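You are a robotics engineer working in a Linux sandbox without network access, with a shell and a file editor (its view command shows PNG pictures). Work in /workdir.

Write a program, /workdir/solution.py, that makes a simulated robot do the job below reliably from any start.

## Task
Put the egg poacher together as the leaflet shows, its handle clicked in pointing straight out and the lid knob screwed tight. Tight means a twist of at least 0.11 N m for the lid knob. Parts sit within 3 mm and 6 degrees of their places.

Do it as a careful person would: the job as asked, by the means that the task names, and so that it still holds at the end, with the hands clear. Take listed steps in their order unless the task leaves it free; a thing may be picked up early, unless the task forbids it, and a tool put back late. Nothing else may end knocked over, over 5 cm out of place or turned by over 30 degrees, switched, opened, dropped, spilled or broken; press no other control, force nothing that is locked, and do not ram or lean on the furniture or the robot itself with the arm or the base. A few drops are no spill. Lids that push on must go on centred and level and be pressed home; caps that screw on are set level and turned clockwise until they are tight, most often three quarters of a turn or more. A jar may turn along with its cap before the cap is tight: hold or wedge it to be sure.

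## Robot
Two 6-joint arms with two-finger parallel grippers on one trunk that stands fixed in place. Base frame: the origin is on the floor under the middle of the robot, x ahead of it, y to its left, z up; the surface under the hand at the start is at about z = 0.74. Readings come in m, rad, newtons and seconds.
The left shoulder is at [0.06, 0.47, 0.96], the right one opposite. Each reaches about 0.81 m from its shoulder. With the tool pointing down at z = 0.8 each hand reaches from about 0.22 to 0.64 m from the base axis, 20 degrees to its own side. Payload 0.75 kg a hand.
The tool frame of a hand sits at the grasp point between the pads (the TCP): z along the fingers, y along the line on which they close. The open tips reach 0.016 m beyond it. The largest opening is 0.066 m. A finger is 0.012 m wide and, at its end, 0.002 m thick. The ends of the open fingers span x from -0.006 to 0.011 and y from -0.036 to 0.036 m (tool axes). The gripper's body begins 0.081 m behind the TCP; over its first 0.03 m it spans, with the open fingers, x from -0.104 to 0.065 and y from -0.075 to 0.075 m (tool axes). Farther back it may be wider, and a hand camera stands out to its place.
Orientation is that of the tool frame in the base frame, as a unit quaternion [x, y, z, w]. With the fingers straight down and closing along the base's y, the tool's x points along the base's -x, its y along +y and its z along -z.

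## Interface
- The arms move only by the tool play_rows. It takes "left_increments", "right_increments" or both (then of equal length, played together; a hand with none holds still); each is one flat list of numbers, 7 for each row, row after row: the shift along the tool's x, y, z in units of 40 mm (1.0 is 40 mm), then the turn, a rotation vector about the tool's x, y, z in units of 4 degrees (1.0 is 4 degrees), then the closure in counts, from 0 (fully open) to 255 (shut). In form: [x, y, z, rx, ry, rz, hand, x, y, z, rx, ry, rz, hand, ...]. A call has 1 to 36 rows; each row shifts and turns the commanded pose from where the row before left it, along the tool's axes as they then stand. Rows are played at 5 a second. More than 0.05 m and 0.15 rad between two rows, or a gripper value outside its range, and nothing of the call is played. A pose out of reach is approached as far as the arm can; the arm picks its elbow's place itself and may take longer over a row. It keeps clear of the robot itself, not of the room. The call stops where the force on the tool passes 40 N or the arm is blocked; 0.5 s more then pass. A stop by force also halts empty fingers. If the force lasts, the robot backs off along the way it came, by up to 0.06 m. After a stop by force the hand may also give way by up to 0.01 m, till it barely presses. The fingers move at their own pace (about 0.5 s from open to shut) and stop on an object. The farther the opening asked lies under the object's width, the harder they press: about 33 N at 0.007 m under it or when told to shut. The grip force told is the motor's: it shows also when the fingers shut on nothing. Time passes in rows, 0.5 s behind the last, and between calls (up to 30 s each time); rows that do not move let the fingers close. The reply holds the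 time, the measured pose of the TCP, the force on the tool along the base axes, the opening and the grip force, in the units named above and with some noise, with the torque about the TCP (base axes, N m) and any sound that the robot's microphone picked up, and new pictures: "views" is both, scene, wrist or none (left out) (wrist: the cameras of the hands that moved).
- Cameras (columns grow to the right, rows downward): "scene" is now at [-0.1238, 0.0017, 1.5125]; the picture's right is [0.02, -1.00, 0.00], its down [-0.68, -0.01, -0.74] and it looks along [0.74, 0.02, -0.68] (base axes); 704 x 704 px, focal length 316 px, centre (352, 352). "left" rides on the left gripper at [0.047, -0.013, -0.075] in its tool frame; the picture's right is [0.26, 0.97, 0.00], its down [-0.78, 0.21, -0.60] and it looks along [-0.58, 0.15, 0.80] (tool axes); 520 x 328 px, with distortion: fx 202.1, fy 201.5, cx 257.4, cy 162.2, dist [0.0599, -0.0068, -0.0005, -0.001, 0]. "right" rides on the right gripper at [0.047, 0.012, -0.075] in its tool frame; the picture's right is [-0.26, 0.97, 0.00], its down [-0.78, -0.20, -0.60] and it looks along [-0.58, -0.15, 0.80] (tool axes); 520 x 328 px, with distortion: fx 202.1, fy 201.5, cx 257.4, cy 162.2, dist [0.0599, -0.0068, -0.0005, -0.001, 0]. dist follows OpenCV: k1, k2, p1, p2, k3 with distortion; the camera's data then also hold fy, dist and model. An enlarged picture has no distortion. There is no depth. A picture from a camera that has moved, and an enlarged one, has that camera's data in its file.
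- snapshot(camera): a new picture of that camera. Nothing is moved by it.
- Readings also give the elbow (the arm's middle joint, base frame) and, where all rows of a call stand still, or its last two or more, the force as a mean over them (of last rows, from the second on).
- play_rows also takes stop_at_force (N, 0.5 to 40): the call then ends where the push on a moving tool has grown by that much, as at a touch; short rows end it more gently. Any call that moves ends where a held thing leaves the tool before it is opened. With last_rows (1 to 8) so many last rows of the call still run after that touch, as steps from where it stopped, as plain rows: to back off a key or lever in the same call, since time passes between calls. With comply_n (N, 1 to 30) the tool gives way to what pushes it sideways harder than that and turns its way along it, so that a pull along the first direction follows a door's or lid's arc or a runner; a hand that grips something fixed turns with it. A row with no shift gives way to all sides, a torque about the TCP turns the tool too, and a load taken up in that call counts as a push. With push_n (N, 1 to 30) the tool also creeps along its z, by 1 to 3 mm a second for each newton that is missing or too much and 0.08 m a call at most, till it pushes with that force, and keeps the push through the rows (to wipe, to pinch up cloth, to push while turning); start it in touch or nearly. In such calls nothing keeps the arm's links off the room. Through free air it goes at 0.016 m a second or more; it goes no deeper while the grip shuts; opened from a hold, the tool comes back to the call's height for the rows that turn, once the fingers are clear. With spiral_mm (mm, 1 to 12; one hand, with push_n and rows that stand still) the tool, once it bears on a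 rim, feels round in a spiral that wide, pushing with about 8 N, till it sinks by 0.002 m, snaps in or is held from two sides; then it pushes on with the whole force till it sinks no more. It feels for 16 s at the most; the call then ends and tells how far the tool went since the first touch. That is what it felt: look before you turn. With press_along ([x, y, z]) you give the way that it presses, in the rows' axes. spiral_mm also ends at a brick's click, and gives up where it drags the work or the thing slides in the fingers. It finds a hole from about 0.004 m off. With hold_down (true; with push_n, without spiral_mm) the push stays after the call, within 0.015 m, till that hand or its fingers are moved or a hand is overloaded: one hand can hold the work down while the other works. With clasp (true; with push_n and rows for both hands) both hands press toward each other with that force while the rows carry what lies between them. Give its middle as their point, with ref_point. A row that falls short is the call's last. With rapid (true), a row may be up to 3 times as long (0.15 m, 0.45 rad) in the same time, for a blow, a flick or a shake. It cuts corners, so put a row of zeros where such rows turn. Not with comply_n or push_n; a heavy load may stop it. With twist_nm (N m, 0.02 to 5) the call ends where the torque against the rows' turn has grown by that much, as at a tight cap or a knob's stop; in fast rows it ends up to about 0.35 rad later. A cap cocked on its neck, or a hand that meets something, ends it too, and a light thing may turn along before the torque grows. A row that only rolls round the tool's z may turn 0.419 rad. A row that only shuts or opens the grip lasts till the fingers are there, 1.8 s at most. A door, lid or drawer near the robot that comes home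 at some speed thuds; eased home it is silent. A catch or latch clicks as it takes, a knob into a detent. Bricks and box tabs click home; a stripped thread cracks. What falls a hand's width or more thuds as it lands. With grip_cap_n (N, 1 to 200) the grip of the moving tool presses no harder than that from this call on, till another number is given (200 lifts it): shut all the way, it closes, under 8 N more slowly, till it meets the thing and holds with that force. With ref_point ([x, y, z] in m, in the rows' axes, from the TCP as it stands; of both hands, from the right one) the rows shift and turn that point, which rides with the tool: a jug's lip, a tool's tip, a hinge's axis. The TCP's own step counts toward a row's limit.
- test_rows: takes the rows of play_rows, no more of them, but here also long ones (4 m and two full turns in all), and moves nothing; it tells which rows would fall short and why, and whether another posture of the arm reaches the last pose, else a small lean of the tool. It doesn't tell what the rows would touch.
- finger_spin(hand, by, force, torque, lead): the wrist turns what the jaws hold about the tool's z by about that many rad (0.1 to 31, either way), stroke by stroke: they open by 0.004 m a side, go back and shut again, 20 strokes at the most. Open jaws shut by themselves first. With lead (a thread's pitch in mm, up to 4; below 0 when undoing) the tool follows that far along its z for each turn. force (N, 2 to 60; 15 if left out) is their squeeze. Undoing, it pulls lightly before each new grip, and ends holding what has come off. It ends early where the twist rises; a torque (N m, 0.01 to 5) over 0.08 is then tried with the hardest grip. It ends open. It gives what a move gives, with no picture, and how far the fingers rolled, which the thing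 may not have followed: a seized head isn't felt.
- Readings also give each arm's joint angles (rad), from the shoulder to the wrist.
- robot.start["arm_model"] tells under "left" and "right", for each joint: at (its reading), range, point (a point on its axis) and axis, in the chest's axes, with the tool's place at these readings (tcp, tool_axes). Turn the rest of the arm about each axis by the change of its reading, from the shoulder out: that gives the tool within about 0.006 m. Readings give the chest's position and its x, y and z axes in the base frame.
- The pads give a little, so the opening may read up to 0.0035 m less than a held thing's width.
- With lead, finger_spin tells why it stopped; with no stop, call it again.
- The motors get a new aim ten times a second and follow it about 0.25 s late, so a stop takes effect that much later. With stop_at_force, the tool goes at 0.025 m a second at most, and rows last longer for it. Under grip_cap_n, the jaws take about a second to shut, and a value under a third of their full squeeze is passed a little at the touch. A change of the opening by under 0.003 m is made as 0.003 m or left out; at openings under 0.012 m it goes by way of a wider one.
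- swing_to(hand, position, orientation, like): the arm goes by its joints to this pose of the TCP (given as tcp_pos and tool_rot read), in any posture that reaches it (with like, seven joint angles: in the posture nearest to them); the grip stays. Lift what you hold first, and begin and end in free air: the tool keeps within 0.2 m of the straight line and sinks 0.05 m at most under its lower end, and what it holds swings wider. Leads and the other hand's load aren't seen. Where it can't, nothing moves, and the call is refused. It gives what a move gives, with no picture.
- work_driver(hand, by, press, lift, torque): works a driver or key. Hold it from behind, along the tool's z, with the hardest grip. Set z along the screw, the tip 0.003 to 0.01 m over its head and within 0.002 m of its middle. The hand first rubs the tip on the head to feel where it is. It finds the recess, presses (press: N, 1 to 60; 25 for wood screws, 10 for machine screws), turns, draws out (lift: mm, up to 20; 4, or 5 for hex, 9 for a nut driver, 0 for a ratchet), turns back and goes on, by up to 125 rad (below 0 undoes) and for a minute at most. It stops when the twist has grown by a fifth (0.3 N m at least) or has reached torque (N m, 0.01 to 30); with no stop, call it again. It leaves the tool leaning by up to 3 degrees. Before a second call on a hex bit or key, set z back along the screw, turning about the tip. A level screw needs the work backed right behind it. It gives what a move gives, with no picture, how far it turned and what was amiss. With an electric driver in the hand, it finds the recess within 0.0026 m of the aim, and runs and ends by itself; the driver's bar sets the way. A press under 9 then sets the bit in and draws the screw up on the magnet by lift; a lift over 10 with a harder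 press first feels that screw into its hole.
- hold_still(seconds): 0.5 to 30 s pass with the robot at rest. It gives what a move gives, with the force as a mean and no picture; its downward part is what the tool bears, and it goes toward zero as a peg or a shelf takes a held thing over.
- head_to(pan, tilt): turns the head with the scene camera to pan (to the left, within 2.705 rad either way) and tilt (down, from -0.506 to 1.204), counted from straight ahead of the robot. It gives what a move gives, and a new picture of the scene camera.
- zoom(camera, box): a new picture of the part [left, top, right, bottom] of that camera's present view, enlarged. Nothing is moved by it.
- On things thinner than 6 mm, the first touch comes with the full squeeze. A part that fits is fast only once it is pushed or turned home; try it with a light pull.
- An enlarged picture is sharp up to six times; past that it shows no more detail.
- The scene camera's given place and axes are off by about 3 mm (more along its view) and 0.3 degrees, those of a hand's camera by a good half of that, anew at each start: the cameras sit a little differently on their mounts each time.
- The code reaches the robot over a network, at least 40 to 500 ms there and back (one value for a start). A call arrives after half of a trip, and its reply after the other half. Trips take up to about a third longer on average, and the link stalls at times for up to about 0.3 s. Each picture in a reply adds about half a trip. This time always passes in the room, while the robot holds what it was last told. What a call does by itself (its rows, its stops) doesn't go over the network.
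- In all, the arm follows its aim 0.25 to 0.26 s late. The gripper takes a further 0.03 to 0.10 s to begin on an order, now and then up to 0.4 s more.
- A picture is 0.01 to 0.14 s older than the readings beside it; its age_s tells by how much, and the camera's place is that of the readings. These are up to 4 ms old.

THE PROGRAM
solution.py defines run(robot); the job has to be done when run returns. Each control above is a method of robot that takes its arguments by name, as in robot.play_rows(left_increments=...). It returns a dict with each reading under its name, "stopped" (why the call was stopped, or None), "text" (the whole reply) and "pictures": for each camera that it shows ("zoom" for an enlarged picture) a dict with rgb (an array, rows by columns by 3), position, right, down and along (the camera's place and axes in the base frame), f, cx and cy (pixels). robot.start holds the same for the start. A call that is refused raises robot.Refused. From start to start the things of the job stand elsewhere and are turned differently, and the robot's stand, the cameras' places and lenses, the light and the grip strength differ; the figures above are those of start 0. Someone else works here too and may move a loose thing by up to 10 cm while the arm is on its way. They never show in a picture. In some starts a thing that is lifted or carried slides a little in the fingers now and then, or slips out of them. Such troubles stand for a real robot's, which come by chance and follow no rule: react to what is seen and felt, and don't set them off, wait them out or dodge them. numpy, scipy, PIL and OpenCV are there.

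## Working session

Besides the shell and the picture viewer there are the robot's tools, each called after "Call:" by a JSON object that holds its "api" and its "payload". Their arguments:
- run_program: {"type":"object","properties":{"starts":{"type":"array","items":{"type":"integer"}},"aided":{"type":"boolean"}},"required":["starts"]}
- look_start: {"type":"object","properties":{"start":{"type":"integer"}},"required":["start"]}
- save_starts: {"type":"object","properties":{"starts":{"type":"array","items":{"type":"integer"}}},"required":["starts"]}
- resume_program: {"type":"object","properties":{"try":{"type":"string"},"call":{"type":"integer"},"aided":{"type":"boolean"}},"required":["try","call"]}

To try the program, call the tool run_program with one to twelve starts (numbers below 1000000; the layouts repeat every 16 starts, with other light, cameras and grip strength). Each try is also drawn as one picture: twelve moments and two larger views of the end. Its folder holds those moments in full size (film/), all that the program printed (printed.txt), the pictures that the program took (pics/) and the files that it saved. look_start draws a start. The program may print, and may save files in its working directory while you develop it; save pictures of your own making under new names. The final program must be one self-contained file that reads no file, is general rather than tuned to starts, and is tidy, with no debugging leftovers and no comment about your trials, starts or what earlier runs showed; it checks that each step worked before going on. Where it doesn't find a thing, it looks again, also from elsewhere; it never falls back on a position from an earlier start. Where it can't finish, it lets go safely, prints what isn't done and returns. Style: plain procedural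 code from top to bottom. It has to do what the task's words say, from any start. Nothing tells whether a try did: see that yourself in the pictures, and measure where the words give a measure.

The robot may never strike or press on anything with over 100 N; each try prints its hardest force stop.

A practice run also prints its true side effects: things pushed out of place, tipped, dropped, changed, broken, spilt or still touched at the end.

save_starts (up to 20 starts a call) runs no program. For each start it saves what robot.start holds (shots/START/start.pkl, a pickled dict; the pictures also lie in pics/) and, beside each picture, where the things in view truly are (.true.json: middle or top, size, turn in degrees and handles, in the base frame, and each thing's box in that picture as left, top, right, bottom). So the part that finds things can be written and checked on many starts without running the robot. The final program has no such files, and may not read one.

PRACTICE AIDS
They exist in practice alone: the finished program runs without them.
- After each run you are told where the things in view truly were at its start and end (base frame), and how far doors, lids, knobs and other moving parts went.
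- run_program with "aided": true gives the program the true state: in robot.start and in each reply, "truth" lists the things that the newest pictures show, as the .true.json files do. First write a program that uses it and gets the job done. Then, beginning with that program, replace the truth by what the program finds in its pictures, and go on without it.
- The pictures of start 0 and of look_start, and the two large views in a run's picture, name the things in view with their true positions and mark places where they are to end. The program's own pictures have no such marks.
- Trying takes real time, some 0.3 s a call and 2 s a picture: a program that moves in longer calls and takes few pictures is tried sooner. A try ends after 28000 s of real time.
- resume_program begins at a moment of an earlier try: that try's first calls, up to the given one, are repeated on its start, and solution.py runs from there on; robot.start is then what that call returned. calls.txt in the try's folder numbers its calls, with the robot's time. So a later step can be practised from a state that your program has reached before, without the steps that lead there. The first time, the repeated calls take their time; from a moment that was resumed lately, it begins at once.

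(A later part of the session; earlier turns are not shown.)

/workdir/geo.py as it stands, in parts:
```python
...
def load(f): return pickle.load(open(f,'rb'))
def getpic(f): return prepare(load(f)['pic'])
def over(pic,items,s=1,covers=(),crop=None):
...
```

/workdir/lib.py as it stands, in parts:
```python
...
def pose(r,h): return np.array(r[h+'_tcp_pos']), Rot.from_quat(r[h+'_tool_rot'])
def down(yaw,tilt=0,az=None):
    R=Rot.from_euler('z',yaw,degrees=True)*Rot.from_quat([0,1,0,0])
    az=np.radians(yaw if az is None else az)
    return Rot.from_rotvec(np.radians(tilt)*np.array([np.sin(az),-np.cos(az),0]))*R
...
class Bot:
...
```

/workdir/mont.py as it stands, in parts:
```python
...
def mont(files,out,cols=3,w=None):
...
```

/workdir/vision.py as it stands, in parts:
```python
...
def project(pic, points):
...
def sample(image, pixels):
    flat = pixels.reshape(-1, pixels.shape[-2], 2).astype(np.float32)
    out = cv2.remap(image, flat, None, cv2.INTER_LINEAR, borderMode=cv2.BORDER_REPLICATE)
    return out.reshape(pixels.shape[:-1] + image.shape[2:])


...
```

```bash
cd /workdir; cat geo.py; cat solution.py; cat mont.py; nproc; free -g
```

```text
from vision import *
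import pickle
from mont import mont
def load(f): return pickle.load(open(f,'rb'))
def getpic(f): return prepare(load(f)['pic'])
def over(pic,items,s=1,covers=(),crop=None):
    im=np.ascontiguousarray(pic['rgb'][:,:,::-1])
    if s!=1: im=cv2.resize(im,None,fx=s,fy=s,interpolation=cv2.INTER_CUBIC)
    else: im=im.copy()
    allp=[]
    for k,(part,T) in enumerate(items):
        P,u,n=outline(pic,part,T,covers)
        ok=usable(pic,u); allp.append(u)
        for v,o in zip(u,ok):
            if abs(v).max()<2000: cv2.circle(im,tuple(int(round(((x+.5)*s-.5)*16)) for x in v),14,[(0,255,0),(255,255,0),(255,0,255)][k%3] if o else (0,0,255),-1,cv2.LINE_AA,4)
    if crop:
        u=np.vstack(allp)*s; lo=np.maximum(u.min(0)-crop,0).astype(int); hi=(u.max(0)+crop).astype(int)
        if lo[0]<im.shape[1]-5 and lo[1]<im.shape[0]-5 and hi.min()>5: im=im[lo[1]:hi[1],lo[0]:hi[0]]
    return im
def locate(pic,part,guesses,radius,spread,covers=(),keep=6,reaches=(6,4,3,2,2)):
    c=sorted([(s,T,G) for G in guesses for s,T in slide(pic,part,G,radius,covers)],key=lambda x:-x[0])[:keep]
    return max([refine(pic,part,T,G,spread,covers,reaches) for s,T,G in c],key=lambda x:x[1])
def show(T): return f"p {np.round(T[:3,3]*1000,1)} yaw {yaw_of(T):.1f} tilt {tilt_of(T):.1f} axis {np.round(np.degrees(T[:2,2]),1)}"
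def shapefit(make,x0,free,pics,poses,iters=(6,4,3,2,2,1.5),sp=None):
    """joint fit of shape parameters and one pose per picture"""
    x=dict(x0); poses=list(poses); pri=list(poses); nf=len(free)
    for reach in iters:
        part=make(x); A=np.zeros((nf+6*len(pics),)*2); b=np.zeros(len(A)); rows=[]
        alts=[]
        for k in free:
            y=dict(x); y[k]+=1e-3; alts.append(make(y))
        for i,(pic,T) in enumerate(zip(pics,poses)):
            P,u,n=outline(pic,part,T); ok=usable(pic,u); P,u,n=P[ok],u[ok],n[ok]
            off,cl=edge_offsets(pic,u,n,reach)
            J=np.zeros((len(P),len(A)))
            eye=carry(np.linalg.inv(T),pic['position'])
            for j,al in enumerate(alts):
                al=dict(al); al['solid']=al['solid']*0; al['boxes']=al['boxes'][:0]
                Q,_=edges_seen(al,eye); d=np.linalg.norm(P[:,None]-Q[None],axis=2); Q=Q[d.argmin(1)]
                J[:,j]=((project(pic,carry(T,Q))-u)*n).sum(1)/1e-3*(d.min(1)<2e-5)
            for j,d in enumerate(1e-5*np.eye(6)): J[:,nf+6*i+j]=((project(pic,carry(moved(T,d),P))-u)*n).sum(1)/1e-5
            rows.append((J,off,cl))
        J,off,cl=(np.concatenate(v) for v in zip(*rows))
        H=np.diag(np.r_[np.ones(nf)/9,np.tile(1/np.r_[[.01]*3,np.radians([3,3,10])]**2,len(pics))])
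        if sp is not None: H[nf:nf+6,nf:nf+6]=np.linalg.inv(sp)
        g=np.r_[[x0[k]-x[k] for k in free],np.concatenate([gap(a,b) for a,b in zip(poses,pri)])]
        st=np.zeros(len(A))
        for _ in range(5):
            w=cl**2/(1+((off-J@st)/(.3*reach))**2)**2
            N=J.T@(J*w[:,None])+H
            st=np.linalg.solve(N,J.T@(w*off)+H@g)
        for j,k in enumerate(free): x[k]+=st[j]
        poses=[moved(T,st[nf+6*i:nf+6*i+6]) for i,T in enumerate(poses)]
    sd=np.sqrt(np.diag(np.linalg.inv(N)))
    print({k:f'{x[k]:.2f}±{sd[j]:.2f}' for j,k in enumerate(free)})
    return x,poses
import glob
def deep(pic,T,ds=(-.012,-.006,0,.006,.012)):
    s=unit(T[:3,3]-pic['position']); return [moved(T,np.r_[s*d,0,0,0]) for d in ds]
def zooms(kind,starts=(0,2,4,5,6,9,10,11),upright=True):
    out=[]
    for s in starts:
        tr=load(f'runs/007_start{s}/scene.pkl')['truth']
        for i,t in enumerate(tr):
            if t['name'].endswith(kind) and (t['tilt']==0 or not upright):
                c=np.array(t['centre']); c[2]-=t['size'][2]/2
                if kind=='pan': c[1]+=.0132
                out.append((s,getpic(f'runs/007_start{s}/{kind}{i}.pkl'),frame(c)@spin(t['yaw']),t))
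    return out
def tool(r,h):
    T=frame(r[h+'_tcp_pos']); T[:3,:3]=Rotation.from_quat(r[h+'_tool_rot']).as_matrix(); return T
def handpic(f,h,off=(0,0,0)):
    d=load(f); p=prepare(d['pic']); T=tool(d['r'],h); p['position']=p['position']-T[:3,:3]@np.array(off); mask_fingers(p,T,d['r'][h+'_opening']); return p,T,d
def fingercal(s,h):
    st=load(f'shots/{s}/start.pkl'); p=prepare(st['pictures'][h]); T=tool(st,h)
    return (np.linalg.inv(T)@locate(p,FINGERTIPS,[T],12,loose(2,.15,.15),keep=2)[0])[:3,3]
import sys; sys.path.insert(0,'/workdir')
from lib import *
def run(robot):
    b=Bot(robot)
    b.go('left',[0.22,0.55,1.05],down(0))
    b.go('right',[0.22,-0.58,1.05],down(0))
    r=robot.head_to(pan=-0.1,tilt=0.86); b.keep(r,'scene'); sc=r['pictures']['scene']
    def box(P,m=0):
        u=proj(sc,P); c=(u.min(0)+u.max(0))/2; w=(u.max(0)-u.min(0)).max()/2+m
        return [c[0]-w,c[1]-w,c[0]+w,c[1]+w]
    b.zoom('scene',box([[x,y,.75] for x in(.24,.85) for y in (-.68,.50)]),'over')
    for i,t in enumerate(r['truth']):
        k=t['name'].split()[-1]
        if k not in('insert','cup','lid','knob','handle','pan'): continue
        b.zoom('scene',box([t['centre']],58),k+str(i))
import sys,cv2,numpy as np,os
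def mont(files,out,cols=3,w=None):
    ims=[cv2.imread(f) if isinstance(f,str) else f for f in files]
    H=max(i.shape[0] for i in ims);W=max(i.shape[1] for i in ims)
    if w: 
        ims=[cv2.resize(i,None,fx=w/i.shape[1],fy=w/i.shape[1],interpolation=cv2.INTER_AREA) for i in ims]
        H=max(i.shape[0] for i in ims);W=max(i.shape[1] for i in ims)
    rows=(len(ims)+cols-1)//cols
    o=np.zeros((rows*H,cols*W,3),np.uint8)
    for k,i in enumerate(ims):
        y,x=k//cols*H,k%cols*W
        o[y:y+i.shape[0],x:x+i.shape[1]]=i
        if isinstance(files[k],str): cv2.putText(o,os.path.basename(files[k])[:-4],(x+3,y+13),0,0.45,(0,255,0),1)
    cv2.imwrite(out,o)
if __name__=='__main__':
    mont(sys.argv[4:],sys.argv[1],int(sys.argv[2]),int(sys.argv[3]) or None)
2
               total        used        free      shared  buff/cache   available
Mem:               3           0           3           0           0           3
Swap:              0           0           0
```

View /workdir/start0/pics/000_scene.png

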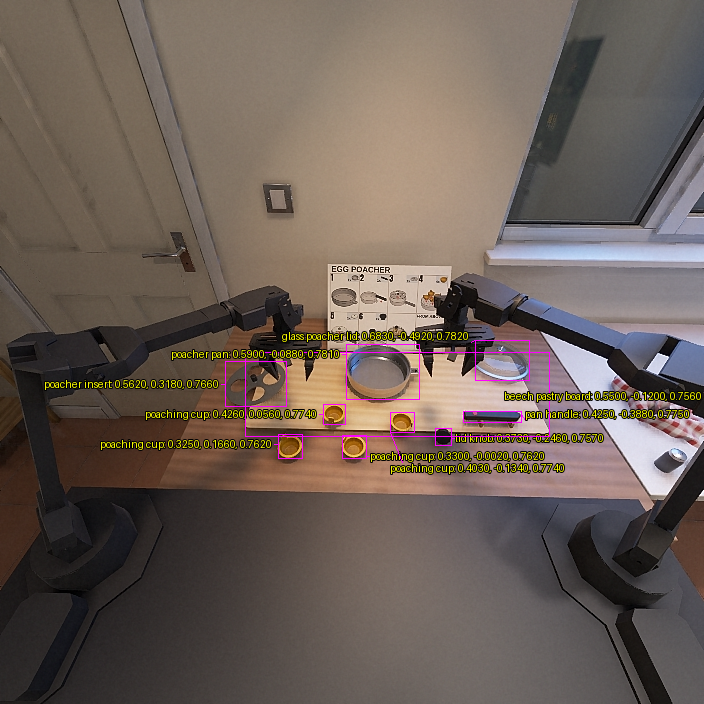

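```bash
cd /workdir; cat > t1.py <<'E'
from geo import *
ims=[np.ascontiguousarray(load(f'runs/007_start{s}/over.pkl')['pic']['rgb'][:,:,::-1]) for s in (0,2,4,5,6,9)]
mont(ims,'pics/m.png',3,520)
d=load('runs/007_start0/scene.pkl')
for t in d['truth']: print(t)
print(d['r']['text'])
E
python3 t1.py
```

```text
{'name': 'poacher insert', 'centre': [0.562, 0.318, 0.766], 'size': [0.194, 0.194, 0.029], 'yaw': -122.0, 'tilt': 7, 'foot_top_z': [0.736, 0.795]}
{'name': 'poaching cup', 'centre': [0.426, 0.056, 0.774], 'size': [0.063, 0.063, 0.044], 'yaw': 170.0, 'tilt': 0, 'foot_top_z': [0.752, 0.796]}
{'name': 'poaching cup', 'centre': [0.325, 0.166, 0.762], 'size': [0.063, 0.063, 0.044], 'yaw': 41.0, 'tilt': 0, 'foot_top_z': [0.74, 0.784]}
{'name': 'poaching cup', 'centre': [0.33, -0.002, 0.762], 'size': [0.063, 0.063, 0.044], 'yaw': 60.0, 'tilt': 0, 'foot_top_z': [0.74, 0.784]}
{'name': 'poaching cup', 'centre': [0.403, -0.134, 0.774], 'size': [0.063, 0.063, 0.044], 'yaw': -114.0, 'tilt': 0, 'foot_top_z': [0.752, 0.796]}
{'name': 'glass poacher lid', 'centre': [0.683, -0.492, 0.782], 'size': [0.205, 0.205, 0.066], 'yaw': -144.0, 'tilt': 6, 'foot_top_z': [0.736, 0.828]}
{'name': 'lid knob', 'centre': [0.373, -0.246, 0.757], 'size': [0.042, 0.042, 0.028], 'yaw': -115.0, 'tilt': 59, 'foot_top_z': [0.727, 0.788]}
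{'name': 'pan handle', 'centre': [0.425, -0.388, 0.775], 'size': [0.157, 0.028, 0.032], 'yaw': -90.0, 'tilt': 0, 'foot_top_z': [0.759, 0.791]}
{'name': 'pepper pot', 'centre': [0.305, -0.805, 0.773], 'size': [0.038, 0.038, 0.066], 'yaw': -90.0, 'tilt': 0, 'foot_top_z': [0.74, 0.806]}
{'name': 'salt pot', 'centre': [0.305, -0.885, 0.773], 'size': [0.038, 0.038, 0.066], 'yaw': -90.0, 'tilt': 0, 'foot_top_z': [0.74, 0.806]}
time: 7.5
left_tcp_pos: [0.2181, 0.5504, 1.0448]
left_tool_rot: [0.001, 1.0, -0.01, -0.002]
left_ft_force: [1.9, -0.1, -2.4]
left_ft_torque: [0.12, -0.1, -0.03]
left_opening: 0.066
left_grip_force: 0.0
left_joint angles: [-0.487, -0.6, 0.0, 2.161, 0.016, 1.595, -0.489]
left_elbow: [-0.0459, 0.414, 1.241]
right_tcp_pos: [0.2178, -0.5788, 1.046]
right_tool_rot: [-0.001, 1.0, 0.007, 0.0]
right_ft_force: [-2.6, 1.8, -2.6]
right_ft_torque: [-0.09, -0.02, 0.01]
right_opening: 0.066
right_grip_force: 0.1
right_joint angles: [-0.618, -0.552, 0.0, 2.126, 0.012, 1.576, -0.621]
right_elbow: [-0.0269, -0.408, 1.247]
right joints allow a turn about the tool's z of: [3.665, -2.443]
chest position: [-0.0003, 0.0, 0.9599]
chest axes: [[1.0, 0.0, 0.0], [0.0, 1.0, 0.0], [0.0, 0.0, 1.0]]
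head pan, tilt: [0.021, 0.742]
```

View /workdir/pics/m.png

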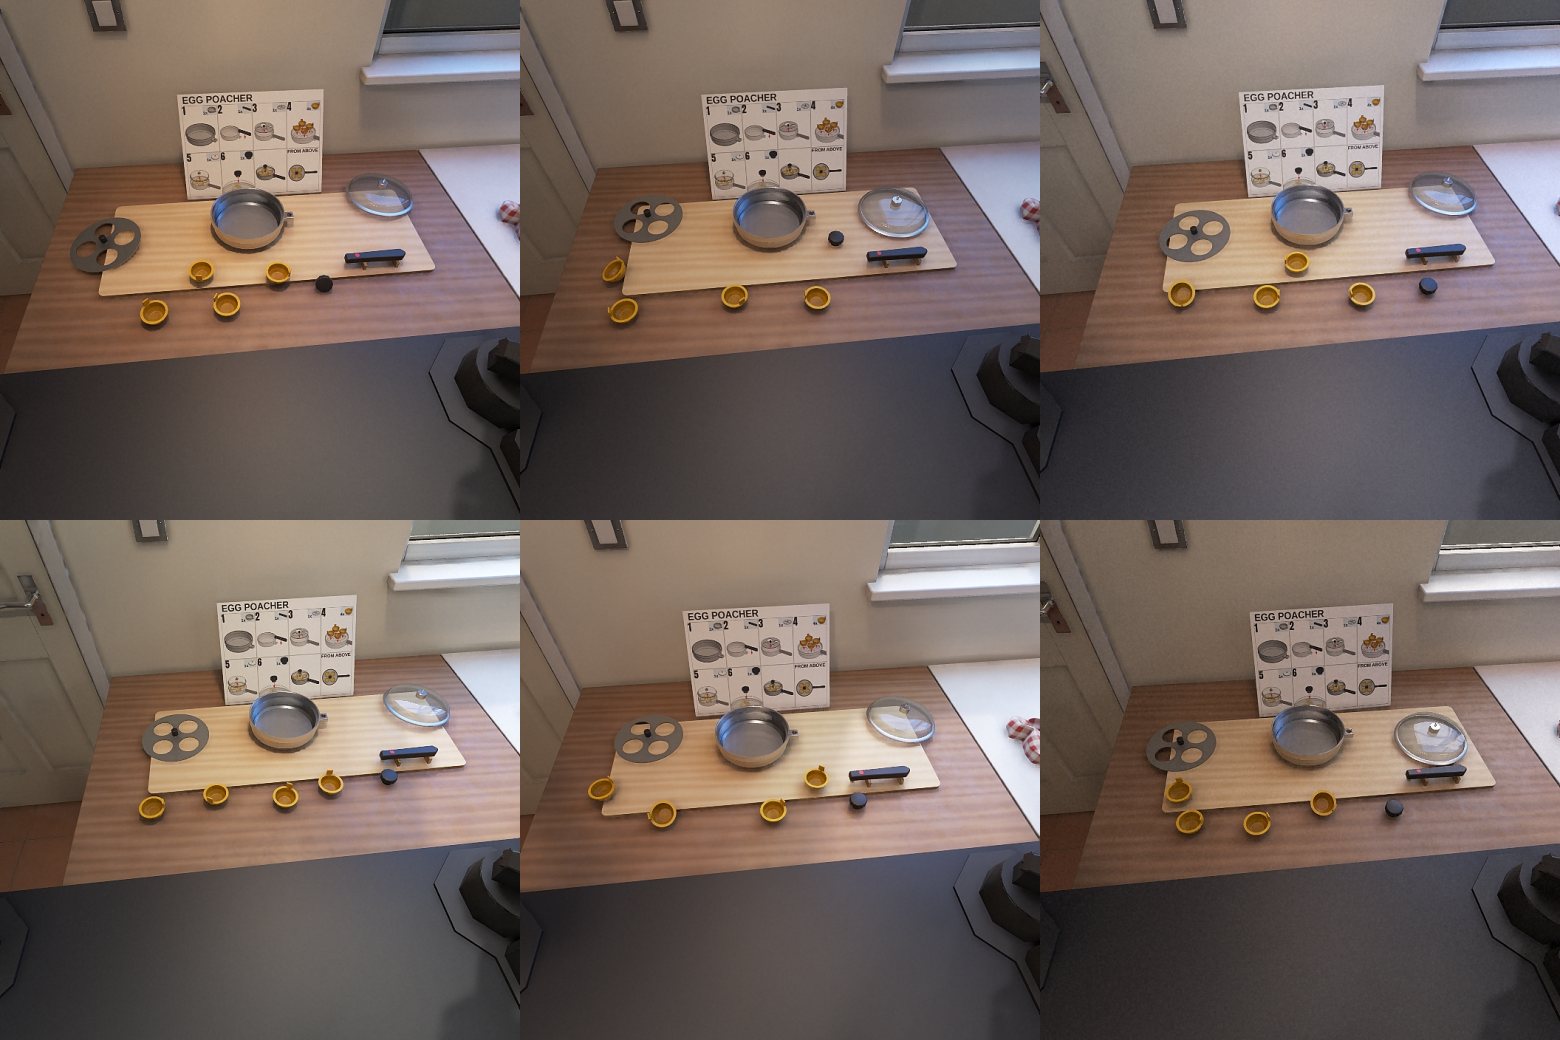

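```bash
cd /workdir
cat > solution.py <<'E'
import sys; sys.path.insert(0,'/workdir')
from lib import *
import io,contextlib
def run(robot):
    b=Bot(robot); log=[]
    def go(p,R,tag,**k):
        with contextlib.redirect_stdout(io.StringIO()): r=b.go('right',p,R,**k)
        log.append((tag,np.array(p),R.as_quat(),{k:v for k,v in r.items() if k!='pictures'}))
    p0=np.array([0.47,-0.2,0.90]); R0=down(0)
    go(p0+[0,0,.05],R0,'in'); go(p0,R0,'in')
    r=robot.hold_still(seconds=2); log.append(('hold',p0,R0.as_quat(),{k:v for k,v in r.items() if k!='pictures'}))
    rad=np.array([.41,.27,0]); rad/=np.linalg.norm(rad); tan=np.array([-rad[1],rad[0],0])
    for tag,d,N in (('z',np.array([0,0,-.003]),9),('tan',tan*.0015,6),('rad',rad*.002,6)):
        for k in list(range(1,3))+list(range(1,2-N,-1))+list(range(3-N,1)): go(p0+d*k,R0,tag)
    for tag,d in (('rz',np.array([0,0,.7])),('rrad',rad*.7),('rtan',tan*.7)):
        for k in [1,2,3,2,1,0,-1,-2,-3,-2,-1,0]: go(p0,Rot.from_rotvec(np.radians(d*k))*R0,tag)
    pickle.dump((robot.start['arm_model'],log),open('log.pkl','wb'))
E
```

```text
(no output)
```

Call:
{"api": "run_program", "payload": {"starts": [0,5], "aided": true}}

```text
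start 0: the program ran to its end; ended at 90 s after 78 calls; force stops 0; side effects: none; picture: runs/008_start0/film.png
truly, at the start (base frame, m): poacher insert middle [0.562, 0.318, 0.766], turned -122.0 degrees; poaching cup middle [0.426, 0.056, 0.774], turned 170.0 degrees; poaching cup middle [0.325, 0.166, 0.762], turned 41.0 degrees; poaching cup middle [0.33, -0.002, 0.762], turned 60.0 degrees; poaching cup middle [0.403, -0.134, 0.774], turned -114.0 degrees; glass poacher lid middle [0.683, -0.492, 0.782], turned -144.0 degrees; lid knob middle [0.373, -0.246, 0.757], turned -115.0 degrees; pan handle middle [0.425, -0.388, 0.775], turned -90.0 degrees; beech pastry board middle [0.55, -0.12, 0.756], turned -90.0 degrees; poacher pan middle [0.59, -0.088, 0.781], turned -90.0 degrees
truly, at the end (base frame, m): poacher insert middle [0.562, 0.318, 0.766], turned -122.0 degrees; poaching cup middle [0.426, 0.056, 0.774], turned 170.0 degrees; poaching cup middle [0.325, 0.166, 0.762], turned 41.0 degrees; poaching cup middle [0.33, -0.002, 0.762], turned 60.0 degrees; poaching cup middle [0.403, -0.134, 0.774], turned -114.0 degrees; glass poacher lid middle [0.683, -0.492, 0.782], turned -144.0 degrees; lid knob middle [0.373, -0.246, 0.757], turned -115.0 degrees; pan handle middle [0.425, -0.388, 0.775], turned -90.0 degrees; beech pastry board middle [0.55, -0.12, 0.756], turned -90.0 degrees; poacher pan middle [0.59, -0.088, 0.781], turned -90.0 degrees; leaflet middle [0.823, -0.112, 0.873], turned -91.0 degrees

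start 5: the program ran to its end; ended at 93 s after 78 calls; force stops 0; side effects: none; picture: runs/008_start5/film.png
truly, at the start (base frame, m): poacher insert middle [0.639, 0.143, 0.766], turned 92.0 degrees; poaching cup middle [0.383, -0.138, 0.762], turned -28.0 degrees; poaching cup middle [0.388, 0.191, 0.762], turned -85.0 degrees; poaching cup middle [0.411, 0.034, 0.762], turned 149.0 degrees; poaching cup middle [0.411, -0.26, 0.762], turned -6.0 degrees; glass poacher lid middle [0.687, -0.604, 0.784], turned 112.0 degrees; lid knob middle [0.419, -0.418, 0.754], turned -102.0 degrees; pan handle middle [0.475, -0.488, 0.775], turned -90.0 degrees; beech pastry board middle [0.6, -0.22, 0.756], turned -90.0 degrees; poacher pan middle [0.64, -0.188, 0.781], turned -90.0 degrees
truly, at the end (base frame, m): poacher insert middle [0.639, 0.143, 0.766], turned 92.0 degrees; poaching cup middle [0.383, -0.138, 0.762], turned -28.0 degrees; poaching cup middle [0.388, 0.191, 0.762], turned -85.0 degrees; poaching cup middle [0.411, 0.034, 0.762], turned 149.0 degrees; poaching cup middle [0.411, -0.26, 0.762], turned -6.0 degrees; glass poacher lid middle [0.687, -0.604, 0.784], turned 112.0 degrees; lid knob middle [0.419, -0.418, 0.754], turned -102.0 degrees; pan handle middle [0.475, -0.488, 0.775], turned -90.0 degrees; beech pastry board middle [0.6, -0.22, 0.756], turned -90.0 degrees; poacher pan middle [0.64, -0.188, 0.781], turned -90.0 degrees; leaflet middle [0.87, -0.22, 0.873], turned -90.0 degrees
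```

```bash
cd /workdir; cat > t2.py <<'E'
from lib import *
import pickle
def fk(m,q):
    T=np.eye(4); axes=[];pts=[]
    for j,a in zip(m['joints'],q):
        ax=np.array(j['axis'],float);p=np.array(j['point'],float)
        axes.append(T[:3,:3]@ax); pts.append(T[:3,:3]@p+T[:3,3])
        R=Rot.from_rotvec(ax*(a-j['at'])).as_matrix(); M=np.eye(4);M[:3,:3]=R;M[:3,3]=p-R@p; T=T@M
    tcp=T[:3,:3]@np.array(m['tcp'])+T[:3,3]
    return tcp,np.array([np.r_[np.cross(a,tcp-p),a] for a,p in zip(axes,pts)]).T
if __name__=='__main__':
  for s in (0,5):
    am,log=pickle.load(open(f'runs/008_start{s}/log.pkl','rb'))
    if s==0: print(am['right']); print(log[0][3].keys())
    p0=log[1][1]
    for tag,p,q,r in log[:(100 if s==0 else 24)]:
        P,R=pose(r,'right'); e=np.r_[P-p,(R*Rot.from_quat(q).inv()).as_rotvec()]
        try:
            _,J=fk(am['right'],r['right_joint angles']); dq=np.degrees(np.linalg.solve(J,e)).round(2)
        except Exception as x: dq=x
        print(tag,((p-p0)*1000).round(1),((P-p0)*1000).round(1),np.degrees(e[3:]).round(1),'dq',dq,'F',r['right_ft_force'],r['right_ft_torque'][2])
E
python3 t2.py
```

```text
{'at': [0.72623, 0.19234, 0.0, 1.46224, 0.00157, 1.50308, 0.72117], 'range': [[-3.05433, 3.05433], [-1.81514, 1.22173], [0.0, 0.0], [0.03491, 3.10669], [-3.05433, 3.05433], [-1.8326, 2.19911], [-3.05433, 3.05433]], 'point': [[0.06, -0.47, -0.048], [0.06, -0.47, 0.0], [0.06, -0.47, 0.0], [0.1466, -0.3931, 0.2831], [0.2956, -0.2607, 0.2664], [0.3701, -0.1946, 0.258], [0.3687, -0.1956, 0.1533]], 'axis': [[0.0, 0.0, 1.0], [-0.6641, 0.7477, 0.0], [0.0, 0.0, 0.0], [-0.6641, 0.7477, 0.0], [0.745, 0.6618, -0.0836], [-0.664, 0.7477, 0.0016], [-0.0131, -0.0094, -0.9999]], 'slides': [False, False, False, False, False, False, False], 'tcp': [0.3676, -0.1965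, 0.0583], 'tool_axes': [[-0.9999, -0.0041, 0.0123], [-0.0042, 0.9999, -0.0094], [-0.0123, -0.0094, -0.9999]]}
dict_keys(['stopped', 'text', 'time', 'left_tcp_pos', 'left_tool_rot', 'left_ft_force', 'left_ft_torque', 'left_opening', 'left_grip_force', 'left_joint angles', 'left_elbow', 'right_tcp_pos', 'right_tool_rot', 'right_ft_force', 'right_ft_torque', 'right_opening', 'right_grip_force', 'right_joint angles', 'right_elbow', "right joints allow a turn about the tool's z of", 'chest position', 'chest axes', 'head pan, tilt', 'truth'])
in [ 0.  0. 50.] [-2.3 -0.8 51.7] [-0.2  0.3 -0.2] dq 'joints' F [-5.6, -4.0, -0.9] 0.01
in [0. 0. 0.] [1.1 1.5 5.6] [ 0.2 -0.3 -0.1] dq 'joints' F [0.6, 1.8, 2.9] -0.02
hold [0. 0. 0.] [0.9 1.3 4.4] [ 0.1 -0.3 -0.1] dq 'joints' F [-0.7, 0.1, 2.8] -0.03
z [ 0.  0. -3.] [1.1 1.3 2.3] [ 0.2 -0.3 -0.1] dq 'joints' F [-0.4, 0.9, 3.2] -0.03
z [ 0.  0. -6.] [ 1.2  1.5 -0.1] [ 0.2 -0.3 -0.1] dq 'joints' F [0.3, 0.5, 2.4] -0.01
z [ 0.  0. -3.] [ 1.   1.3 -0.3] [ 0.1 -0.3 -0.1] dq 'joints' F [-2.4, -1.3, 0.0] 0.0
z [0. 0. 0.] [-0.3  0.3 -0.6] [-0.1  0.1 -0.1] dq 'joints' F [-2.6, -2.8, -0.9] 0.0
z [0. 0. 3.] [-1.4 -0.4 -0.3] [-0.2  0.5 -0.1] dq 'joints' F [-4.8, -2.4, -1.3] 0.0
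z [0. 0. 6.] [-1.8 -0.7  1.2] [-0.5  0.6 -0.1] dq 'joints' F [-2.6, -2.1, -2.9] 0.03
z [0. 0. 9.] [-1.4 -0.4  3.3] [-0.5  0.7 -0.1] dq 'joints' F [-3.9, -1.9, -1.9] -0.04
z [ 0.  0. 12.] [-1.3 -0.5  4.7] [-0.6  0.8 -0.1] dq 'joints' F [-1.9, -1.7, -2.7] -0.04
z [ 0.  0. 15.] [-1.4 -0.8  6.5] [-0.6  0.9 -0.1] dq 'joints' F [-2.4, -1.1, -2.6] -0.06
z [ 0.  0. 18.] [-1.4 -0.6  9.2] [-0.7  1.  -0.1] dq 'joints' F [-1.1, -1.1, -2.9] 0.02
z [ 0.  0. 18.] [-1.3 -0.5  9.6] [-0.7  1.  -0.1] dq 'joints' F [-0.1, -0.4, -1.8] -0.05
z [ 0.  0. 15.] [-0.8 -0.4  9.8] [-0.6  0.9 -0.1] dq 'joints' F [2.2, 1.6, 0.4] -0.02
z [ 0.  0. 12.] [0.6 0.8 9.8] [-0.3  0.5 -0.1] dq 'joints' F [4.5, 3.5, 0.7] 0.0
z [0. 0. 9.] [0.7 0.7 7.9] [-0.2  0.3 -0.1] dq 'joints' F [3.8, 2.4, 1.1] 0.0
z [0. 0. 6.] [0.7 0.7 6.6] [-0.2  0.2 -0.1] dq 'joints' F [4.0, 2.3, 2.2] -0.02
z [0. 0. 3.] [1.1 1.1 5.1] [-0.1  0.  -0.1] dq 'joints' F [2.8, 1.8, 1.5] 0.0
z [0. 0. 0.] [1.4 1.2 3.8] [ 0.1 -0.1 -0.1] dq 'joints' F [1.6, 0.8, 2.9] -0.01
tan [-0.8  1.3  0. ] [1.1 0.9 3.1] [ 0.  -0.1 -0.1] dq 'joints' F [0.1, 0.2, 2.3] -0.01
tan [-1.6  2.5  0. ] [0.3 2.1 2.8] [ 0.  -0.1 -0.1] dq 'joints' F [2.6, 1.5, 2.2] 0.01
tan [-0.8  1.3  0. ] [-0.2  1.7  1.7] [-0.1  0.  -0.1] dq 'joints' F [3.1, 2.4, 1.9] 0.04
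tan [0. 0. 0.] [-0.3  1.6  1.6] [-0.1  0.  -0.1] dq 'joints' F [-0.2, -0.4, 1.0] -0.02
tan [ 0.8 -1.3  0. ] [0.4 0.5 1.3] [-0.1  0.  -0.1] dq 'joints' F [1.9, 2.2, 2.1] -0.03
tan [ 1.6 -2.5  0. ] [ 0.9 -0.5  1. ] [-0.1  0.  -0.1] dq 'joints' F [2.3, 1.6, 1.2] -0.01
tan [ 2.5 -3.8  0. ] [ 2.  -2.1  1.2] [-0.1  0.1 -0.1] dq 'joints' F [-1.7, -1.2, 0.7] 0.0
tan [ 2.5 -3.8  0. ] [ 2.  -2.1  1.2] [-0.1  0.1 -0.1] dq 'joints' F [-1.0, 0.4, -0.2] -0.01
tan [ 1.6 -2.5  0. ] [ 2.  -2.1  1.1] [-0.1  0.1 -0.1] dq 'joints' F [1.8, 1.6, 1.5] 0.02
tan [ 0.8 -1.3  0. ] [ 1.9 -2.1  1. ] [-0.1  0.1 -0.1] dq 'joints' F [-2.7, -1.1, 0.7] 0.02
tan [0. 0. 0.] [ 1.  -0.6  1. ] [-0.1  0.1 -0.1] dq 'joints' F [-0.8, -0.8, 0.9] 0.0
rad [1.7 1.1 0. ] [ 1.  -0.6  1. ] [-0.1  0.1 -0.1] dq 'joints' F [-5.7, -4.5, -0.8] 0.03
rad [3.3 2.2 0. ] [3.  0.9 1.7] [ 0.   0.  -0.1] dq 'joints' F [-6.7, -4.4, -0.9] 0.01
rad [1.7 1.1 0. ] [3.3 1.1 1.7] [ 0.   0.  -0.1] dq 'joints' F [1.9, 0.4, 1.0] 0.03
rad [0. 0. 0.] [ 1.8  0.3 -0.4] [-0.2  0.2 -0.1] dq 'joints' F [4.5, 2.5, 0.7] -0.03
rad [-1.7 -1.1  0. ] [-0.4 -1.  -4.3] [-0.3  0.6 -0.1] dq 'joints' F [6.5, 3.3, 0.7] 0.01
rad [-3.3 -2.2  0. ] [-2.6 -2.4 -7.3] [-0.6  0.9 -0.1] dq 'joints' F [7.0, 4.6, -0.2] 0.02
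rad [-5.  -3.3  0. ] [-4.2 -3.6 -9.3] [-0.8  1.1 -0.1] dq 'joints' F [8.8, 5.3, -1.5] 0.01
rad [-5.  -3.3  0. ] [-4.4 -3.7 -9.3] [-0.8  1.1 -0.1] dq 'joints' F [7.7, 4.8, -1.0] 0.01
rad [-3.3 -2.2  0. ] [-4.5 -3.7 -9.1] [-0.8  1.1 -0.1] dq 'joints' F [2.4, 0.7, -3.1] 0.02
rad [-1.7 -1.1  0. ] [-2.5 -2.4 -6.2] [-0.5  0.7 -0.1] dq 'joints' F [-3.5, -1.8, -2.4] 0.02
rad [0. 0. 0.] [-0.9 -1.3 -3.4] [-0.3  0.5 -0.1] dq 'joints' F [-3.5, -3.7, -2.2] 0.02
rz [0. 0. 0.] [-0.4 -0.8 -3. ] [-0.2  0.3 -0.4] dq 'joints' F [0.2, 0.5, -0.3] 0.0
rz [0. 0. 0.] [-1.  -0.5 -2.8] [-0.1  0.5 -0.4] dq 'joints' F [0.0, 0.0, -1.3] 0.04
rz [0. 0. 0.] [-0.3 -0.9 -2.7] [-0.3  0.3 -0.2] dq 'joints' F [-3.4, -1.7, -1.4] 0.0
rz [0. 0. 0.] [-0.5 -0.4 -2.6] [-0.1  0.3  0.2] dq 'joints' F [-3.3, -1.8, -1.8] 0.03
rz [0. 0. 0.] [-1.1 -0.7 -2.2] [-0.2  0.6 -0. ] dq 'joints' F [-4.6, -3.0, -2.0] 0.01
rz [0. 0. 0.] [-0.2  0.  -2. ] [-0.1  0.5  0.3] dq 'joints' F [2.9, 2.2, 0.1] 0.02
rz [0. 0. 0.] [-1.  -0.5 -1.7] [-0.2  0.6  0.2] dq 'joints' F [-4.9, -3.2, -2.0] -0.02
rz [0. 0. 0.] [ 0.   0.1 -1.7] [0.  0.3 0.1] dq 'joints' F [2.8, 1.2, 0.3] 0.0
rz [0. 0. 0.] [-0.1  0.1 -1.7] [0.  0.3 0.3] dq 'joints' F [-1.3, -2.0, -0.2] -0.01
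rz [0. 0. 0.] [-0.2  0.  -1.7] [-0.1  0.3 -0.3] dq 'joints' F [-1.8, -0.7, -1.7] -0.02
rz [0. 0. 0.] [-0.3 -0.2 -1.6] [-0.1  0.5 -0.2] dq 'joints' F [-4.3, -2.6, -0.1] -0.06
rz [0. 0. 0.] [ 0.3 -0.7 -1.5] [-0.3  0.2 -0.3] dq 'joints' F [2.9, 1.3, 1.4] -0.03
rrad [0. 0. 0.] [-0.4  0.5 -1.6] [-0.1  0.3 -0.2] dq 'joints' F [0.8, -0.1, -0.2] 0.05
rrad [0. 0. 0.] [-0.7  0.9 -1.6] [-0.5  0.  -0.1] dq 'joints' F [1.4, 1.3, 0.3] 0.0
rrad [0. 0. 0.] [ 0.   1.  -1.6] [-0.3 -0.   0.1] dq 'joints' F [2.8, 1.3, 0.8] 0.0
rrad [0. 0. 0.] [-0.3  0.9 -1.6] [0.3 0.5 0.1] dq 'joints' F [-2.8, -1.5, -0.5] -0.01
rrad [0. 0. 0.] [ 0.5 -0.4 -1.4] [0.3 0.4 0.1] dq 'joints' F [0.2, 0.5, 0.3] -0.01
rrad [0. 0. 0.] [ 0.5 -0.3 -1.4] [0.2 0.3 0. ] dq 'joints' F [0.0, 0.7, -0.2] 0.0
rrad [0. 0. 0.] [ 0.8 -0.7 -1.4] [ 0.1  0.4 -0. ] dq 'joints' F [-2.9, -0.9, -0.7] 0.0
rrad [0. 0. 0.] [ 0.4  0.  -1.3] [ 0.3  0.4 -0. ] dq 'joints' F [-1.7, -1.7, -0.3] 0.0
rrad [0. 0. 0.] [ 0.8 -0.4 -1.2] [ 0.2  0.4 -0.1] dq 'joints' F [1.8, 0.2, -0.2] 0.01
rrad [0. 0. 0.] [ 0.4  0.1 -1.2] [-0.2  0.1 -0.1] dq 'joints' F [0.6, 0.7, -0.3] 0.01
rrad [0. 0. 0.] [-0.6  1.  -1.4] [-0.1  0.2 -0.1] dq 'joints' F [0.7, 0.2, 0.5] 0.01
rrad [0. 0. 0.] [-0.2  0.5 -1.4] [0.  0.3 0. ] dq 'joints' F [2.1, 1.3, 0.3] -0.04
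rtan [0. 0. 0.] [-1.2  0.   0. ] [ 0.2 -0.  -0. ] dq 'joints' F [-5.7, -3.7, -0.8] 0.02
rtan [0. 0. 0.] [-1.  -0.3  0.9] [ 0.2 -0.1 -0. ] dq 'joints' F [-7.1, -3.9, -0.9] -0.02
rtan [0. 0. 0.] [-1.1 -0.3  1. ] [ 0.1  0.1 -0.1] dq 'joints' F [-6.7, -4.2, -0.9] 0.01
rtan [0. 0. 0.] [0.8 0.6 0.3] [-0.   0.1 -0. ] dq 'joints' F [3.5, 2.5, 1.2] -0.03
rtan [0. 0. 0.] [ 0.   0.4 -3.7] [-0.3  0.7 -0. ] dq 'joints' F [5.8, 4.3, 1.4] 0.01
rtan [0. 0. 0.] [ 0.6  0.3 -6.3] [-0.6  0.9  0. ] dq 'joints' F [7.2, 4.6, 0.3] -0.04
rtan [0. 0. 0.] [-0.2  0.  -8.9] [-0.6  0.9 -0.1] dq 'joints' F [8.0, 6.3, -0.7] -0.05
rtan [0. 0. 0.] [-0.6 -0.2 -8.9] [-0.7  1.1 -0.1] dq 'joints' F [8.4, 5.2, -0.1] 0.03
rtan [0. 0. 0.] [-0.2  0.  -8.8] [-0.7  1.2 -0.1] dq 'joints' F [8.6, 5.2, -0.4] -0.02
rtan [0. 0. 0.] [-1.4 -0.7 -9.4] [-0.4  0.7 -0.1] dq 'joints' F [0.7, 1.6, -3.0] 0.07
rtan [0. 0. 0.] [-1.8  0.  -5.1] [-0.2  0.6 -0.1] dq 'joints' F [-3.2, -1.8, -2.3] -0.02
rtan [0. 0. 0.] [-1.7 -0.1 -2.1] [ 0.1  0.2 -0.1] dq 'joints' F [-5.1, -3.6, -1.7] 0.01
in [ 0.  0. 50.] [-2.2 -1.5 50.8] [-0.2  0.2  0. ] dq 'joints' F [-7.3, -4.6, -1.4] 0.01
in [0. 0. 0.] [1.8 0.9 5.9] [ 0.1 -0.3 -0.1] dq 'joints' F [1.1, 0.7, 2.6] -0.01
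hold [0. 0. 0.] [1.4 0.5 4.7] [ 0.1 -0.3 -0.1] dq 'joints' F [0.7, 0.5, 3.2] -0.01
z [ 0.  0. -3.] [2.  1.  2.2] [ 0.1 -0.3 -0.1] dq 'joints' F [0.2, 0.6, 2.8] 0.0
z [ 0.  0. -6.] [ 1.9  0.9 -0.7] [ 0.2 -0.3 -0.1] dq 'joints' F [1.0, 0.4, 2.7] 0.02
z [ 0.  0. -3.] [ 1.8  0.8 -1.1] [ 0.1 -0.3 -0.1] dq 'joints' F [1.1, 0.9, 1.4] 0.0
z [0. 0. 0.] [ 0.6 -0.1 -1.4] [-0.1  0.1 -0.1] dq 'joints' F [-2.8, -1.4, -0.6] -0.01
z [0. 0. 3.] [-0.9 -0.9 -1.1] [-0.3  0.3 -0.1] dq 'joints' F [-3.3, -2.2, -2.7] -0.01
z [0. 0. 6.] [-1.6 -1.6 -0.8] [-0.5  0.7 -0.1] dq 'joints' F [-3.4, -2.6, -3.0] 0.0
z [0. 0. 9.] [-1.6 -1.4  1.2] [-0.6  0.8 -0.1] dq 'joints' F [-2.5, -1.9, -2.7] 0.02
z [ 0.  0. 12.] [-1.9 -1.6  2.2] [-0.7  1.  -0.1] dq 'joints' F [-2.1, -1.3, -3.5] 0.01
z [ 0.  0. 15.] [-1.6 -1.4  4.5] [-0.8  1.1 -0.1] dq 'joints' F [-1.5, -1.3, -3.5] 0.01
z [ 0.  0. 18.] [-1.6 -1.4  6.7] [-0.8  1.3 -0.1] dq 'joints' F [-1.0, -0.2, -3.6] -0.02
z [ 0.  0. 18.] [-1.4 -1.3  7.1] [-0.8  1.1 -0.1] dq 'joints' F [-1.1, -0.6, -2.9] 0.02
z [ 0.  0. 15.] [-1.1 -1.4  7.5] [-0.8  1.1 -0.1] dq 'joints' F [-0.1, 0.1, -2.2] 0.0
z [ 0.  0. 12.] [-0.1 -0.6  7.6] [-0.5  0.7 -0.1] dq 'joints' F [4.2, 2.9, 0.1] 0.0
z [0. 0. 9.] [1.1 0.1 7.4] [-0.2  0.3 -0.1] dq 'joints' F [4.7, 3.4, 1.2] -0.03
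z [0. 0. 6.] [0.9 0.  5.2] [-0.3  0.3 -0.1] dq 'joints' F [5.4, 3.7, 0.8] -0.01
z [0. 0. 3.] [1.1 0.3 3.8] [-0.1  0.1 -0.1] dq 'joints' F [2.9, 2.4, 2.1] -0.03
z [0. 0. 0.] [1.5 0.6 2.9] [ 0.  -0.1 -0.1] dq 'joints' F [2.8, 1.2, 1.2] -0.01
tan [-0.8  1.3  0. ] [1.3 0.3 2.4] [ 0.   0.  -0.1] dq 'joints' F [1.8, 1.0, 2.1] -0.01
tan [-1.6  2.5  0. ] [0.4 1.4 1.9] [-0.1  0.  -0.2] dq 'joints' F [2.4, 2.9, 2.5] 0.02
tan [-0.8  1.3  0. ] [0.2 1.5 1.7] [-0.1  0.  -0.2] dq 'joints' F [2.2, 1.0, 1.2] 0.04
tan [0. 0. 0.] [0.2 1.4 1.5] [-0.1  0.  -0.2] dq 'joints' F [-1.4, -0.5, 1.3] -0.01
```

```bash
cd /workdir; ls runs/005_start0/*.pkl | xargs -n1 basename | tr '\n' ' '; cat > t1.py <<'E'
from geo import *
import glob
fs=sorted(glob.glob('runs/005_start0/fing_*.pkl'))[:3]+sorted(glob.glob('runs/005_start0/cal_r*.pkl'))[:6]
ims=[np.ascontiguousarray(load(f)['pic']['rgb'][:,:,::-1]) for f in fs]
for f in fs: d=load(f); print(f,d['r']['right_tcp_pos'],d['r']['right_opening'],{k:v for k,v in d['pic'].items() if k in('age_s',)})
mont(ims,'pics/m.png',3,520)
print(load(fs[0])['pic'].keys())
E
python3 t1.py
```

```text
cal_l0.pkl cal_l1.pkl cal_l2.pkl cal_l3.pkl cal_l4.pkl cal_l5.pkl cal_l6.pkl cal_r0.pkl cal_r1.pkl cal_r10.pkl cal_r2.pkl cal_r3.pkl cal_r4.pkl cal_r5.pkl cal_r6.pkl cal_r7.pkl cal_r8.pkl cal_r9.pkl fing_0.pkl fing_140.pkl fing_200.pkl fing_255.pkl fing_80.pkl scene.pkl side0_0.pkl side0_255.pkl side90.pkl runs/005_start0/fing_0.pkl [0.4005, -0.2488, 0.9035] 0.066 {'age_s': 0.039}
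runs/005_start0/fing_140.pkl [0.4005, -0.2488, 0.902] 0.03 {'age_s': 0.034}
runs/005_start0/fing_200.pkl [0.4003, -0.2487, 0.9019] 0.014 {'age_s': 0.049}
runs/005_start0/cal_r0.pkl [0.4985, -0.2005, 0.9214] 0.0659 {'age_s': 0.047}
runs/005_start0/cal_r1.pkl [0.5015, -0.1987, 0.8764] 0.0659 {'age_s': 0.031}
runs/005_start0/cal_r10.pkl [0.5004, -0.2, 0.9095] 0.0659 {'age_s': 0.022}
runs/005_start0/cal_r2.pkl [0.4974, -0.2013, 0.906] 0.0659 {'age_s': 0.026}
runs/005_start0/cal_r3.pkl [0.4492, -0.2008, 0.8915] 0.0659 {'age_s': 0.04}
runs/005_start0/cal_r4.pkl [0.4496, -0.1002, 0.9] 0.0659 {'age_s': 0.028}
dict_keys(['position', 'right', 'down', 'along', 'f', 'cx', 'cy', 'fy', 'dist', 'model', 'age_s', 'rgb'])
```

View /workdir/pics/m.png

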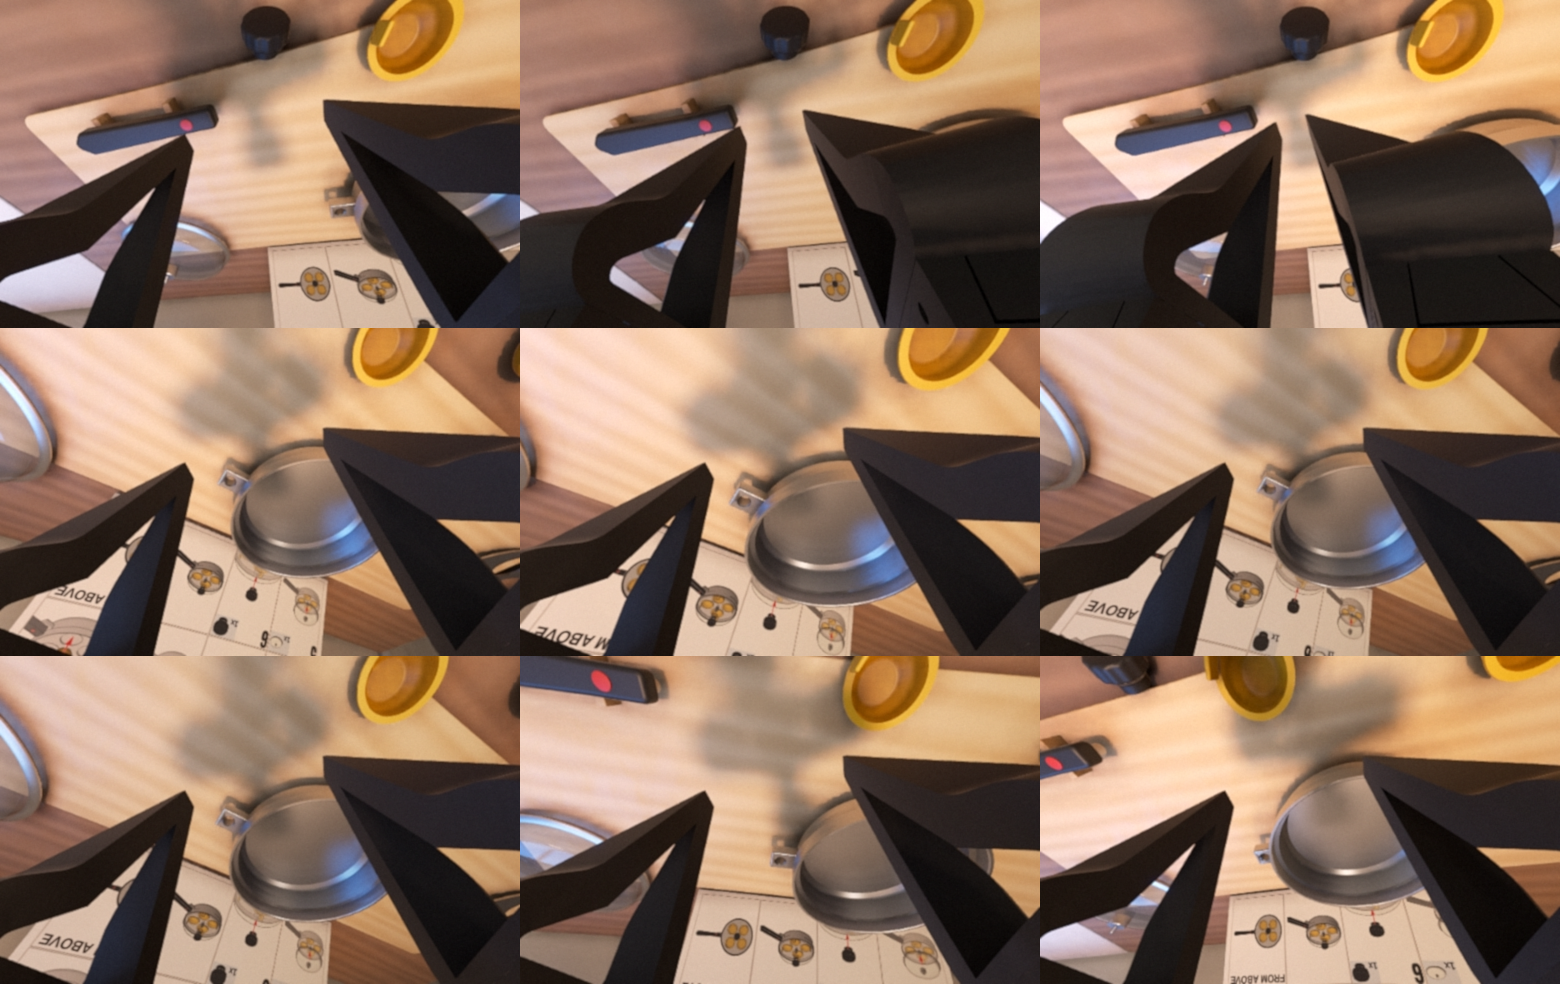

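```bash
cd /workdir
cat > t1.py <<'E'
from geo import *
out=[]
for s in (0,2,4,5,6,9,10,11):
    p=getpic(f'runs/007_start{s}/over.pkl'); tr=load(f'runs/007_start{s}/scene.pkl')['truth']
    h=[t for t in tr if t['name']=='pan handle'][0]['centre']; b=np.array([h[0]+.125,h[1]+.268,.752])
    g=np.array([[x,y,0] for x in np.linspace(-.15,.15,20) for y in np.linspace(-.42,.42,40)])+b
    rgb=cv2.GaussianBlur(p['rgb'].astype(np.float32),(0,0),1)
    ref=np.median(sample(rgb,project(p,g)),0)
    n=rgb/ref
    def col(P): return np.median(sample(n,project(p,np.array(P))),0).round(2)
    a=np.linspace(0,6.28,20); ring=np.c_[np.cos(a),np.sin(a),0*a]
    print(s,ref.round(),'table',col([[.27,y,.74] for y in np.linspace(-.4,.3,30)]),[ (t['name'][-4:],col(np.array(t['centre'])+ring*(.018 if 'cup' in t['name'] else .004)+[0,0,.005])) for t in tr if t['name'].split()[-1] in('cup','knob')][::2], 'handle',col(np.array(h)+ring*.004+[0,0,.01]))
    yel=(n[...,2]<.55*n[...,1])&(n[...,0]>.2); dark=(n[...,0]<.3)&(n[...,2]>.9*n[...,0])
    im=(p['rgb'][:,:,::-1]*.6).astype(np.uint8); im[yel]=(0,255,255); im[dark]=(255,0,0); out.append(im[150:500])
mont(out,'pics/m.png',2,704)
E
python3 t1.py
```

```text
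0 [192. 149. 111.] table [0.79 0.76 0.84] [(' cup', array([0.84, 0.68, 0.26], dtype=float32)), (' cup', array([0.88, 0.72, 0.39], dtype=float32)), ('knob', array([0.21, 0.22, 0.28], dtype=float32))] handle [0.33 0.51 1.03]
2 [172. 137. 106.] table [0.79 0.76 0.84] [(' cup', array([0.63, 0.47, 0.04], dtype=float32)), (' cup', array([0.72, 0.54, 0.05], dtype=float32)), ('knob', array([0.35, 0.44, 0.7 ], dtype=float32))] handle [0.35 0.54 0.99]
4 [195. 166. 138.] table [0.8  0.78 0.84] [(' cup', array([0.62, 0.46, 0.15], dtype=float32)), (' cup', array([0.77, 0.58, 0.1 ], dtype=float32)), ('knob', array([0.37, 0.48, 0.78], dtype=float32))] handle [0.29 0.38 0.61]
5 [199. 167. 129.] table [0.79 0.75 0.8 ] [(' cup', array([0.77, 0.57, 0.12], dtype=float32)), (' cup', array([0.69, 0.52, 0.09], dtype=float32)), ('knob', array([0.26, 0.28, 0.37], dtype=float32))] handle [0.21 0.2  0.23]
6 [185. 146. 115.] table [0.9  0.88 0.92] [(' cup', array([0.6 , 0.47, 0.07], dtype=float32)), (' cup', array([0.76, 0.6 , 0.1 ], dtype=float32)), ('knob', array([0.47, 0.58, 0.88], dtype=float32))] handle [0.3  0.34 0.51]
9 [158. 125.  99.] table [0.84 0.82 0.85] [(' cup', array([0.62, 0.49, 0.07], dtype=float32)), (' cup', array([0.65, 0.48, 0.05], dtype=float32)), ('knob', array([0.46, 0.57, 0.83], dtype=float32))] handle [0.56 0.72 1.05]
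10 [192. 147. 103.] table [0.89 0.85 0.9 ] [(' cup', array([0.66, 0.51, 0.11], dtype=float32)), (' cup', array([0.7 , 0.54, 0.12], dtype=float32)), ('knob', array([0.43, 0.48, 0.64], dtype=float32))] handle [0.58 0.72 1.19]
11 [151. 121.  98.] table [0.84 0.81 0.87] [(' cup', array([0.69, 0.53, 0.07], dtype=float32)), (' cup', array([0.71, 0.56, 0.11], dtype=float32)), ('knob', array([0.45, 0.59, 0.93], dtype=float32))] handle [0.61 0.84 1.31]
```

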